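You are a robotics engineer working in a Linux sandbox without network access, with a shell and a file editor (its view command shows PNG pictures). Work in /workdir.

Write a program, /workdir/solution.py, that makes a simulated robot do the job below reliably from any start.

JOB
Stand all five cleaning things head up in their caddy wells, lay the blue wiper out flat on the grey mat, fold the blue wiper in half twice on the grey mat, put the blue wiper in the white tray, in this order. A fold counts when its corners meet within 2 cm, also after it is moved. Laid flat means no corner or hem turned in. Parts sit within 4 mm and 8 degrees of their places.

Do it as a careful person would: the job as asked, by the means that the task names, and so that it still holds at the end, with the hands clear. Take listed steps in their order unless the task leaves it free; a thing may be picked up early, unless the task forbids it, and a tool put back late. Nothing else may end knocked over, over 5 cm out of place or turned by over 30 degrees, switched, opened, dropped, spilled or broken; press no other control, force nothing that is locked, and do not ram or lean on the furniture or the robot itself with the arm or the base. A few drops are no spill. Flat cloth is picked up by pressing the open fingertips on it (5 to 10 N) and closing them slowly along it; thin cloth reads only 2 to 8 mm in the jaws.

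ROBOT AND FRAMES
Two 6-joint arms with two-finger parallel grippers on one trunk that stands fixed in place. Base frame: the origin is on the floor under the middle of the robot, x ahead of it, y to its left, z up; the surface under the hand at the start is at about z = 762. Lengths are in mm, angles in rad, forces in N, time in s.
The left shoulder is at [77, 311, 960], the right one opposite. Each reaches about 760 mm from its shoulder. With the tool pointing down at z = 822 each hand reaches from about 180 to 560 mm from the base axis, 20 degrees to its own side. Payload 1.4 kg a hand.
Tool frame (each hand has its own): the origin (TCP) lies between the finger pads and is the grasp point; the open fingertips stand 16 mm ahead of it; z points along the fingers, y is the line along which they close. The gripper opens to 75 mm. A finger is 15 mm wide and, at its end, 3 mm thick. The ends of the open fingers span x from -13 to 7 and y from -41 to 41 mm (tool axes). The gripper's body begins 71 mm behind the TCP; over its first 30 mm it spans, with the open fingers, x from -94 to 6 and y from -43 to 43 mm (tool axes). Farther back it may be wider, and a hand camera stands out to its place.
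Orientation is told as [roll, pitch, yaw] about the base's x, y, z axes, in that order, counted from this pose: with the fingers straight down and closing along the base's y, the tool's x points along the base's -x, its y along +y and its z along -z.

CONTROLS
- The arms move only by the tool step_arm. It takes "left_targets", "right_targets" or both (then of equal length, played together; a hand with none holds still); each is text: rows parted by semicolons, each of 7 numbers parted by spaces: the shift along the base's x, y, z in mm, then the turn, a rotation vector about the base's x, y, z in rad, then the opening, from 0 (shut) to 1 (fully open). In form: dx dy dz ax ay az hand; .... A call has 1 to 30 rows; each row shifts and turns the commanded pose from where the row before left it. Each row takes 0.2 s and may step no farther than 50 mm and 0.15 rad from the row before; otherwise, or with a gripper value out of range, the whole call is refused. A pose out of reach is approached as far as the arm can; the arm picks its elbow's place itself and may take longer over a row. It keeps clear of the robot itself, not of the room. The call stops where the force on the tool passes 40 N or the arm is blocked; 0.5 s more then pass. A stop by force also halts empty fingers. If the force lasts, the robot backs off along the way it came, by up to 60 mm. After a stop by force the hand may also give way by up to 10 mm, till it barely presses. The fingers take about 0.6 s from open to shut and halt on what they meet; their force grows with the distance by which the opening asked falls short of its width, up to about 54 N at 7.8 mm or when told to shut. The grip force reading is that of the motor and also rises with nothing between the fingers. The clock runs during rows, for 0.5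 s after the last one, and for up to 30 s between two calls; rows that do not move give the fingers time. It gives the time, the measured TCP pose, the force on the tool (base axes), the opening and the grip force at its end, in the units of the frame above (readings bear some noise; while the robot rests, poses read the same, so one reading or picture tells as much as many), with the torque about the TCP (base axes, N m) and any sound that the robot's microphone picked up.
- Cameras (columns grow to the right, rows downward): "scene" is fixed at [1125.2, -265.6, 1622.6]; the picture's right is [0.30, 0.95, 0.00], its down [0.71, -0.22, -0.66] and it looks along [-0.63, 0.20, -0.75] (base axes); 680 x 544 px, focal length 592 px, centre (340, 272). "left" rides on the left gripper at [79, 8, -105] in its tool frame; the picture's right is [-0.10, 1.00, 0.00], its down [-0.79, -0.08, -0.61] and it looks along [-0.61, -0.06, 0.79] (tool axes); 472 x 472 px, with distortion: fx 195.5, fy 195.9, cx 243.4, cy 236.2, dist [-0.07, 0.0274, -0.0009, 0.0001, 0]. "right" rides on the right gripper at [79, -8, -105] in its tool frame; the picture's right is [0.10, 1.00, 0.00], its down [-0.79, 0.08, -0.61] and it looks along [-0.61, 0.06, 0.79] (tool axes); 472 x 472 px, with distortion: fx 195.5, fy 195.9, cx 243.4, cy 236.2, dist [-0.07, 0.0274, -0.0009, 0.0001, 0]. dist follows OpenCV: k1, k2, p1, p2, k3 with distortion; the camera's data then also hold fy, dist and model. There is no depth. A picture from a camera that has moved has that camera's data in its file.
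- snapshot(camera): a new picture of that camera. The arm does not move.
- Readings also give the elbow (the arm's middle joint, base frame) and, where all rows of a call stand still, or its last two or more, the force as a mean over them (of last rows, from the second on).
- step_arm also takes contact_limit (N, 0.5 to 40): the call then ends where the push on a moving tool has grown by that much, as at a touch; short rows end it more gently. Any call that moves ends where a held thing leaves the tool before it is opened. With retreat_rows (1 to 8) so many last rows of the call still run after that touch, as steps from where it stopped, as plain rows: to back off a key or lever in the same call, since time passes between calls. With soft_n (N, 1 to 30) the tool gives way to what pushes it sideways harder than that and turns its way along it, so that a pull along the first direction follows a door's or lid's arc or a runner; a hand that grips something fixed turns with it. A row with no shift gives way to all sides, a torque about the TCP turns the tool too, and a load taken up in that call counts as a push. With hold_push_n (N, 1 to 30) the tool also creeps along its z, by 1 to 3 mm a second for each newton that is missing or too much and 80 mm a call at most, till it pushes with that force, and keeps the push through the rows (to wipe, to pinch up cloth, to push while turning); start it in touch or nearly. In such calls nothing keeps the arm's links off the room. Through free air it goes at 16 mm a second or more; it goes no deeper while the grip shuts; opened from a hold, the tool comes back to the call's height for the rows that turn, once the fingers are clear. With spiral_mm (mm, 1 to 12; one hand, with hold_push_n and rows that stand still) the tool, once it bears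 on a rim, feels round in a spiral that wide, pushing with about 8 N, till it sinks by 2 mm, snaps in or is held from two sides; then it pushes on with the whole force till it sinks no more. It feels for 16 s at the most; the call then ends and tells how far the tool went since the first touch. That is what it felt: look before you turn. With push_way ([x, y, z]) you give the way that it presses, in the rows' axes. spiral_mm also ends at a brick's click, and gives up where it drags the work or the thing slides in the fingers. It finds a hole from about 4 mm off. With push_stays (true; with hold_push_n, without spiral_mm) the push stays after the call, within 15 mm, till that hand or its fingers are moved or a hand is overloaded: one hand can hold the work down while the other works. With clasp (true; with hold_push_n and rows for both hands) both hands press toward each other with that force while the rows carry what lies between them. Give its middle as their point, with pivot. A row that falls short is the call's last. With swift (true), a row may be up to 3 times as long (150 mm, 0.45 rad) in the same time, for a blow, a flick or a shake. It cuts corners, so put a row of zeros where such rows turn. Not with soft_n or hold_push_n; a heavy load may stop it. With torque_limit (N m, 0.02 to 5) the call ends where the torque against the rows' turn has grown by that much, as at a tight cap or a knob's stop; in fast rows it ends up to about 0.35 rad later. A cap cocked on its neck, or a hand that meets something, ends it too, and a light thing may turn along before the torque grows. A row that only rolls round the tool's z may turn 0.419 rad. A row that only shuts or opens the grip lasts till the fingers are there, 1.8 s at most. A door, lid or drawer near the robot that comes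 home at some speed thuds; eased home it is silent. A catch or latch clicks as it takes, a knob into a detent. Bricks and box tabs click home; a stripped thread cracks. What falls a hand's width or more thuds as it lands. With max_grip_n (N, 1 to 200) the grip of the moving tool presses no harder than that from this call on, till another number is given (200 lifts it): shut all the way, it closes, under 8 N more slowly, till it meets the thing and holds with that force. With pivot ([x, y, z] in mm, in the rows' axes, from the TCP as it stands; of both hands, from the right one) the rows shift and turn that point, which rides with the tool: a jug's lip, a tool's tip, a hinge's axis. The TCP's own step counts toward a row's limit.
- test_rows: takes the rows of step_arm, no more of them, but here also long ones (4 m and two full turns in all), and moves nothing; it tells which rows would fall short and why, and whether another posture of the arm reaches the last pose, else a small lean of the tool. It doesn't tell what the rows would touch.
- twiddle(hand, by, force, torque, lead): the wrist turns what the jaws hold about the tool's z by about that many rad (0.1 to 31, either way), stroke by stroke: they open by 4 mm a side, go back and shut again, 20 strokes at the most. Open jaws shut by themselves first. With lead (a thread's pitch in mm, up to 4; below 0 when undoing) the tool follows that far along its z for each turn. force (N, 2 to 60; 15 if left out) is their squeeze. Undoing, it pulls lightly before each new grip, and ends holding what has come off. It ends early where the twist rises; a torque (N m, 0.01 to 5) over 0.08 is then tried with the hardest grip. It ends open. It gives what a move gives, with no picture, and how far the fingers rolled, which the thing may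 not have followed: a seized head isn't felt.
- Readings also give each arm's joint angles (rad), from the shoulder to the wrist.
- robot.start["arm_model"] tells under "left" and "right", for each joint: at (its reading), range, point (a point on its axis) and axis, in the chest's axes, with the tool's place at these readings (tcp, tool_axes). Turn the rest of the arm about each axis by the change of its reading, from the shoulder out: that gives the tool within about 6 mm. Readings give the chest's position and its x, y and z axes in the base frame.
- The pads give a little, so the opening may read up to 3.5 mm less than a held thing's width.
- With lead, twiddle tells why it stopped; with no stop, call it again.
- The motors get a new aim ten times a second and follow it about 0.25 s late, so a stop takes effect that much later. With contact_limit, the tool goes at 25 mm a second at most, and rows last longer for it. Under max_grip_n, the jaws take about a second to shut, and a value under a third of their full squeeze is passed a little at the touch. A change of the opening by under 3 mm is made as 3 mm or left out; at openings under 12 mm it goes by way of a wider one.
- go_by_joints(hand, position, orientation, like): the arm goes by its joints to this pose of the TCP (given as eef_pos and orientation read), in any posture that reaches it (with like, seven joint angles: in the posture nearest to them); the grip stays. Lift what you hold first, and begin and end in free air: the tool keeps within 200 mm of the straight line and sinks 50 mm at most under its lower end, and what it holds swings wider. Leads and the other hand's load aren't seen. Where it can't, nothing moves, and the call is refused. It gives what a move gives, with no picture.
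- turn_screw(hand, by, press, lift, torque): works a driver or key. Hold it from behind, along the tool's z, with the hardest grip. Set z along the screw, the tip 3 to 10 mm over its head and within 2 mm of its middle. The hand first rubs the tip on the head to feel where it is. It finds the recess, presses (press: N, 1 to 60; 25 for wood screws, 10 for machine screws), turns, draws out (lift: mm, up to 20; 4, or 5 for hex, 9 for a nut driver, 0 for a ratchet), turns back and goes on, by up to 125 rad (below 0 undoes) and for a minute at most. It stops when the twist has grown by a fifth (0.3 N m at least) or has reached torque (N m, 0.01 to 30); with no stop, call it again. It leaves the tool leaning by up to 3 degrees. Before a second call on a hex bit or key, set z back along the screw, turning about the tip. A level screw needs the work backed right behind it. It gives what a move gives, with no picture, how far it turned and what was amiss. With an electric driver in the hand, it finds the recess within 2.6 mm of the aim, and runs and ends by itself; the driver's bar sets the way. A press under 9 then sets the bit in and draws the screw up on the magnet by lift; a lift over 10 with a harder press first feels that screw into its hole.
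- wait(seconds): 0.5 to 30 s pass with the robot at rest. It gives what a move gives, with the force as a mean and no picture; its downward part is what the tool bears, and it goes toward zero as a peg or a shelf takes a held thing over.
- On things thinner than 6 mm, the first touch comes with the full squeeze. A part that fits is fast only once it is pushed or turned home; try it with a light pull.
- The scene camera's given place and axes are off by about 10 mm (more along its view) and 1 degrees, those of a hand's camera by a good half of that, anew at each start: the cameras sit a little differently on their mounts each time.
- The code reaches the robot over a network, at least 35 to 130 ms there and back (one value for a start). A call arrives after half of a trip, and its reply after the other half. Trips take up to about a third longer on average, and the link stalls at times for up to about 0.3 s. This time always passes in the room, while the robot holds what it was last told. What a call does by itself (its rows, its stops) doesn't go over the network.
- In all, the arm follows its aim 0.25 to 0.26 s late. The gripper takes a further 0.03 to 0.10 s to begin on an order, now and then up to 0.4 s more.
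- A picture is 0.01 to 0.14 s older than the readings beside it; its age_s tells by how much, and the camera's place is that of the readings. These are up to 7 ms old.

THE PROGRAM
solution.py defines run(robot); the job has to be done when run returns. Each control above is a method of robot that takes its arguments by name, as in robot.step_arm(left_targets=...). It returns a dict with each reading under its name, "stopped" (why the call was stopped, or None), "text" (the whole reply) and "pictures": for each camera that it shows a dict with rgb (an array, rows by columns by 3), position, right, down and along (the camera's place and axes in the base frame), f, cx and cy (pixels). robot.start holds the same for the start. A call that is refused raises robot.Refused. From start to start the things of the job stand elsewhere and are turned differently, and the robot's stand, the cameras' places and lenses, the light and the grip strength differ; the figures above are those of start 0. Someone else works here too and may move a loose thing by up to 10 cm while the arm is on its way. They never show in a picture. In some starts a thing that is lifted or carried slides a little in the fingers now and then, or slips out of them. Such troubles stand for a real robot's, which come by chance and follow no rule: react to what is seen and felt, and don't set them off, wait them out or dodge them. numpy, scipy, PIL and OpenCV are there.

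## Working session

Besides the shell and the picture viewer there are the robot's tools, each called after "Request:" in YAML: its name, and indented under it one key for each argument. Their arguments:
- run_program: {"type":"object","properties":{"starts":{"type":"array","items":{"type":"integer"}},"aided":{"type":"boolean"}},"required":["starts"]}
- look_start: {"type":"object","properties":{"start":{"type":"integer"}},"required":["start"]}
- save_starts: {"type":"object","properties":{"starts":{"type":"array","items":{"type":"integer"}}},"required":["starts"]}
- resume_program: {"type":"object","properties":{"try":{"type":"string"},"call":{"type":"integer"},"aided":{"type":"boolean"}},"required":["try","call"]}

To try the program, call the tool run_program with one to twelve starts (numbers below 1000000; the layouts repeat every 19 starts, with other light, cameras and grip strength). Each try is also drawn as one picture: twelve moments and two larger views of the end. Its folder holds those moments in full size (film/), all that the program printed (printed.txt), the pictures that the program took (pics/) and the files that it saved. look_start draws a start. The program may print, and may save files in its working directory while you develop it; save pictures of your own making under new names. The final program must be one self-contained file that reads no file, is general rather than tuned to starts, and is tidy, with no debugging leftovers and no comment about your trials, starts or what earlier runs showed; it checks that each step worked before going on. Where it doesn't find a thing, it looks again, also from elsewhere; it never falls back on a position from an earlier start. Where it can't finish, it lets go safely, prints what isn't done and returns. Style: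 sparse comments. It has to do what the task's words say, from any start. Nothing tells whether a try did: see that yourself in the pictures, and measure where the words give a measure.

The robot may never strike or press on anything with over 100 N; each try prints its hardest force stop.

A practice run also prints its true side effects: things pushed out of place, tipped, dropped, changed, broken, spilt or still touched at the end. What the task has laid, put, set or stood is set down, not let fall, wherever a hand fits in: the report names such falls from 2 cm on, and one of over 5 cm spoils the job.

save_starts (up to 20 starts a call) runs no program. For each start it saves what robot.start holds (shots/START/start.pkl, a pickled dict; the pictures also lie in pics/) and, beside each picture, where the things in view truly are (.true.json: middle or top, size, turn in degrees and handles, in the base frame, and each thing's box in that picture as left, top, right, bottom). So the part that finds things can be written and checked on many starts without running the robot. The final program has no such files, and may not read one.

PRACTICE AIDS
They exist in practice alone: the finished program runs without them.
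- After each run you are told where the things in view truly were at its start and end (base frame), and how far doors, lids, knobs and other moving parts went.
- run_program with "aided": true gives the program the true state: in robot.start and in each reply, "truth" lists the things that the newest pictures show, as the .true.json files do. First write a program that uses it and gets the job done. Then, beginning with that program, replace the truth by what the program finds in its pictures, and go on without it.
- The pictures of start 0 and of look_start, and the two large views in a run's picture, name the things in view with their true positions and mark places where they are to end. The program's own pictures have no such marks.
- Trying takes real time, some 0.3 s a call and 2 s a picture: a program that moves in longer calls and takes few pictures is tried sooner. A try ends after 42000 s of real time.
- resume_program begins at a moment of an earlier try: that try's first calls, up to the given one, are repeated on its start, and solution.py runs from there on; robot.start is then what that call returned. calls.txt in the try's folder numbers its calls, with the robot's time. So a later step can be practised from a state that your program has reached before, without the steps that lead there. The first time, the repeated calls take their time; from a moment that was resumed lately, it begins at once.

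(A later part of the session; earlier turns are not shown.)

```bash
cd /workdir; ls runs | tail -30; cat sp.sh lg.sh
```

```text
114_start74
115_start74
116_start74
117_start77
117_start78
117_start79
117_start80
117_start81
117_start82
117_start84
117_start86
117_start88
117_start89
117_start91
117_start94
118_start84
119_start84
120_start84
121_start100
121_start101
121_start102
121_start103
121_start105
121_start107
121_start110
121_start111
121_start113
121_start96
121_start97
121_start99
#!/bin/bash
# sp.sh NNN [starts] : compact spreading history
for d in runs/$1_start${2:-*}; do echo "== ${d#runs/}"; grep -E 'SURVEY|CHOICE|TROUBLE|flaws|ironed|span|PAIRS|NOTE turned' $d/dbg.txt | sed -E 's/^\[[0-9]+ (#[0-9]+)\] SURVEY open ([0-9.]+) area [0-9.]+ misfit (\[[^]]*\]).*/\n\1 S\2/; s/^\[[0-9]+ #[0-9]+\] //; s/span ([0-9]+).*/sp\1/; s/ironed.*/iron/; s/ [rl] reach .*//; s/CHOICE //; s/NOTE //; s/\. +/ /g; s/\.\]/]/g; s/ rel .*//' | tr '\n' ' ' | sed -E 's/ +/ /g; s/ #/ | #/g'; echo; done
#!/bin/bash
# lg.sh run_startN [regex] : compact log
grep -vE 'register|refined|pressed|tray 0' runs/$1/dbg.txt | grep -E "${2:-.}" | sed -E 's/^\[[0-9]+ //; s/ xy \[[^]]*\]//; s/\. +/ /g; s/, /,/g; s/ +/ /g' | cut -c1-${W:-140}
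```

```bash
cd /workdir && for s in 100 111 113 96; do echo == $s; ./lg.sh 121_start$s 'SURVEY|flaws|TROUBLE|DONE' | grep -v "area 0.[0-7]" | cut -c1-170 | head -24; done
```

```text
== 100
#211] TROUBLE there is no room for the left arm l reach 0.13 19/20 j4 beam 158 room 140 alcohol dispenser apart 227
#239] TROUBLE the blue wiper hangs folded l reach 0.28 0/13 j4 beam 149 room 140 alcohol dispenser apart 96
#288] TROUBLE there is no free way for the right arm r reach 0.02 23/24 j4 beam 150 room 140 alcohol dispenser apart 220
#335] SURVEY open 0.76 area 0.81 misfit [64 7 3 2 5 14.] quad [296 230 288 244.] D [292 352 153 185 314 283.] z [ 2 -0 4 9.] top 778.0
#363] SURVEY open 0.95 area 0.95 misfit [21 6 12 6 1 3.] quad [292 293 284 273.] D [286 413 270 294 394 291.] z [2 2 2 2.] top 782.0
#371] NOTE flaws 29 12 [12 6 1 3.] [7 8 2 4.] [3.7 3.6 3.4 3.5] true [ 6 8 17 3.]
#399] SURVEY open 0.97 area 0.98 misfit [10 7 5 5 2 9.] quad [291 291 290 284.] D [287 419 275 295 385 281.] z [2 2 2 1.] top 775.0
#407] NOTE flaws 14 7 [5 5 2 9.] [ 2 6 2 10.] [3.6 3.6 3.4 4.5] true [ 2 6 9 18.]
#416] SURVEY open 0.96 area 0.98 misfit [10 6 4 5 2 10.] quad [290 290 291 284.] D [287 419 274 295 383 280.] z [2 2 2 2.] top 775.0
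#424] NOTE flaws 14 6 [ 4 5 2 10.] [ 2 7 2 11.] [3.6 3.6 3.4 4.6] true [ 2 6 8 19.]
#484] SURVEY open 0.82 area 0.82 misfit [69 22 8 10 10 5.] quad [286 266 288 225.] D [289 386 219 289 341 241.] z [5 2 2 2.] top 784.0
#512] SURVEY open 0.92 area 0.93 misfit [25 31 6 10 18 2.] quad [289 290 288 269.] D [294 402 254 288 374 265.] z [3 2 2 2.] top 787.0
#584] SURVEY open 0.8 area 0.80 misfit [70 31 15 3 1 10.] quad [287 301 224 232.] D [290 392 290 221 358 264.] z [ 2 2 18 2.] top 783.0
#611] SURVEY open 0.94 area 0.95 misfit [17 12 23 4 7 6.] quad [277 293 295 277.] D [248 365 274 271 400 290.] z [2 2 9 2.] top 778.0
#619] NOTE flaws 16 18 [23 4 7 6.] [25 5 5 6.] [3.9 3.4 3.6 3.4] true [40 3 9 10.]
#628] SURVEY open 0.95 area 0.95 misfit [16 8 19 4 7 6.] quad [278 292 295 278.] D [256 372 275 271 400 290.] z [2 2 9 2.] top 775.0
#636] NOTE flaws 16 10 [19 4 7 6.] [20 3 6 6.] [4 3.4 3.6 3.4] true [32 2 10 11.]
#695] SURVEY open 0.96 area 0.97 misfit [19 4 3 6 1 6.] quad [295 288 290 275.] D [291 405 293 274 408 292.] z [4 3 2 6.] top 774.0
#703] NOTE flaws 21 4 [3 6 1 6.] [4 8 1 2.] [3.2 3.6 3.4 3.4] true [6 7 6 2.]
#730] SURVEY open 0.94 area 0.94 misfit [19 16 1 7 5 18.] quad [275 294 296 276.] D [292 378 294 279 405 246.] z [4 3 2 8.] top 785.0
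#738] NOTE flaws 18 15 [ 1 7 5 18.] [ 3 8 3 17.] [3.4 3.5 3.3 3 ] true [ 8 7 3 28.]
#748] SURVEY open 0.95 area 0.96 misfit [16 6 1 6 4 7.] quad [283 294 293 278.] D [292 391 294 277 405 264.] z [4 3 2 8.] top 775.0
#756] NOTE flaws 21 5 [1 6 4 7.] [3 9 1 8.] [3.4 3.5 3.4 3.3] true [ 8 7 6 19.]
#796] TROUBLE LATE
== 111
#98] TROUBLE the caddy isn't where it was seen l reach 0.21 1/26 j3 beam 205 room 21 gel bottle apart 434
#352] SURVEY open 0.97 area 0.98 misfit [13 3 4 4 3 1.] quad [290 292 293 281.] D [296 405 287 296 420 287.] z [2 2 4 3.] top 768.0
#360] NOTE flaws 9 4 [4 4 3 1.] [4 4 4 1.] [3.3 3.6 3.4 3.2] true [3 6 4 7.]
#386] TROUBLE SETBACK the first fold came out askew l reach 0.17 17/18 j3 beam 91 room 72 rest apart 212
#491] SURVEY open 0.95 area 0.96 misfit [22 8 7 4 2 2.] quad [286 297 294 272.] D [290 417 273 295 397 293.] z [2 2 4 3.] top 783.0
#499] NOTE flaws 25 13 [7 4 2 2.] [7 4 4 1.] [3.5 3.5 3.5 3.4] true [ 7 3 15 5.]
#526] SURVEY open 0.94 area 0.96 misfit [28 7 5 3 11 3.] quad [266 292 303 291.] D [293 417 267 293 375 269.] z [2 2 2 2.] top 782.0
#536] TROUBLE a move lies beyond the left arm's reach l reach 0.20 0/18 j3 beam 167 room 75 flux pen apart 90
#545] SURVEY open 0.93 area 0.93 misfit [16 15 5 6 10 16.] quad [278 278 295 287.] D [282 410 268 277 368 275.] z [2 3 2 2.] top 781.0
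#553] NOTE flaws 14 25 [ 5 6 10 16.] [ 4 6 7 20.] [3.6 3.6 3.3 3.6] true [ 5 5 8 24.]
#571] SURVEY open 0.94 area 0.94 misfit [16 10 6 7 7 14.] quad [286 278 290 286.] D [281 410 274 278 382 287.] z [2 3 2 3.] top 776.0
#579] NOTE flaws 14 10 [ 6 7 7 14.] [ 2 8 6 13.] [3.6 3.8 3.3 3.8] true [ 4 5 7 17.]
#610] SURVEY open 0.96 area 0.96 misfit [21 4 8 5 2 2.] quad [288 294 290 273.] D [288 413 275 290 393 288.] z [ 2 3 2 12.] top 773.0
#618] NOTE flaws 27 11 [8 5 2 2.] [8 7 0 2.] [3.5 3.5 3.5 3.6] true [ 6 6 12 12.]
#692] SURVEY open 0.96 area 0.97 misfit [17 3 4 4 6 7.] quad [285 294 295 277.] D [293 414 286 287 396 279.] z [2 2 2 2.] top 780.0
#700] NOTE flaws 21 10 [4 4 6 7.] [5 5 4 3.] [3.4 3.5 3.8 3.9] true [3 3 9 2.]
#729] SURVEY open 0.91 area 0.92 misfit [29 24 6 5 7 1.] quad [265 296 284 274.] D [292 400 295 289 401 258.] z [2 2 2 2.] top 788.0
#759] SURVEY open 0.94 area 0.95 misfit [18 6 7 4 2 2.] quad [282 293 290 276.] D [293 417 290 286 395 281.] z [2 2 2 2.] top 775.0
#767] NOTE flaws 20 6 [7 4 2 2.] [6 5 0 1.] [3.5 3.5 3.2 3.6] true [4 5 9 9.]
#795] SURVEY open 0.89 area 0.91 misfit [48 30 5 3 14 4.] quad [291 290 246 289.] D [290 390 296 285 404 253.] z [2 2 2 2.] top 795.0
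#834] TROUBLE LATE
== 113
#382] TROUBLE there is no room to lay the blue wiper down r reach 0.22 0/14 j2 beam 62 room 62 alcohol dispenser; l reach 0.32 0/14 j2 beam 
#411] TROUBLE the blue wiper hangs folded l reach 0.32 0/12 j4 beam 161 room 140 alcohol dispenser apart 87
#487] SURVEY open 0.83 area 0.84 misfit [59 14 11 5 8 5.] quad [282 301 235 258.] D [238 393 296 228 342 289.] z [ 3 10 2 2.] top 792.0
#514] SURVEY open 0.92 area 0.92 misfit [22 12 4 3 12 6.] quad [275 295 272 282.] D [266 378 294 264 380 248.] z [ 4 21 2 2.] top 785.0
#523] NOTE flaws 27 7 [ 4 3 12 6.] [ 4 1 18 7.] [3.5 3.3 4 3.1] true [ 2 4 31 18.]
#560] SURVEY open 0.91 area 0.92 misfit [38 12 4 5 23 13.] quad [256 291 293 295.] D [268 361 289 264 375 221.] z [ 5 19 3 2.] top 780.0
#589] SURVEY open 0.89 area 0.90 misfit [36 7 7 8 8 10.] quad [284 293 258 280.] D [259 401 295 243 359 283.] z [4 8 2 2.] top 780.0
#799] TROUBLE LATE
== 96
#97] TROUBLE the swab tube has slipped out of the fingers l reach 0.27 10/11 j3 beam 129 room 18 alcohol dispenser apart 485
#438] SURVEY open 0.95 area 0.95 misfit [24 6 10 0 2 1.] quad [285 296 289 270.] D [290 411 291 273 399 291.] z [2 3 2 2.] top 777.0
#466] SURVEY open 0.96 area 0.97 misfit [17 8 6 4 9 10.] quad [277 295 296 289.] D [274 412 290 266 381 294.] z [2 2 2 2.] top 780.0
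#475] NOTE flaws 13 21 [ 6 4 9 10.] [ 4 4 7 15.] [3.8 3.2 3.6 3.4] true [ 4 6 4 21.]
#485] SURVEY open 0.98 area 0.98 misfit [ 8 10 6 3 6 15.] quad [286 293 292 290.] D [281 412 290 271 390 294.] z [2 3 2 2.] top 774.0
#494] NOTE flaws 9 16 [ 6 3 6 15.] [ 4 4 5 15.] [3.9 3.2 3.6 4 ] true [ 3 6 3 18.]
#555] SURVEY open 0.96 area 0.96 misfit [26 4 2 6 2 7.] quad [292 296 292 268.] D [287 410 297 271 404 296.] z [2 2 2 6.] top 776.0
#583] SURVEY open 0.98 area 0.98 misfit [9 6 2 3 5 2.] quad [290 289 292 285.] D [290 416 290 289 406 293.] z [2 2 2 3.] top 772.0
#591] NOTE flaws 6 6 [2 3 5 2.] [1 2 7 1.] [3.6 3.4 3.5 3.5] true [3 2 4 2.]
#678] TROUBLE SETBACK the blue wiper doesn't lie folded in the tray r reach 0.27 0/2 j2 beam 313 room 38 tray apart 495
#688] TROUBLE SETBACK there is no room to take the folded wiper r reach -1.05 2/3 j2 beam 361 room -9 tray apart 495
#760] SURVEY open 0.96 area 0.96 misfit [19 4 8 2 4 2.] quad [291 295 286 275.] D [276 410 292 293 406 292.] z [2 2 2 2.] top 776.0
#768] NOTE flaws 18 4 [8 2 4 2.] [4 2 3 1.] [3.7 3.3 3.5 3.6] true [3 2 7 4.]
#856] TROUBLE SETBACK the blue wiper doesn't lie folded in the tray r reach 0.45 0/2 j2 beam 311 room 37 tray apart 495
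#864] TROUBLE LATE
```

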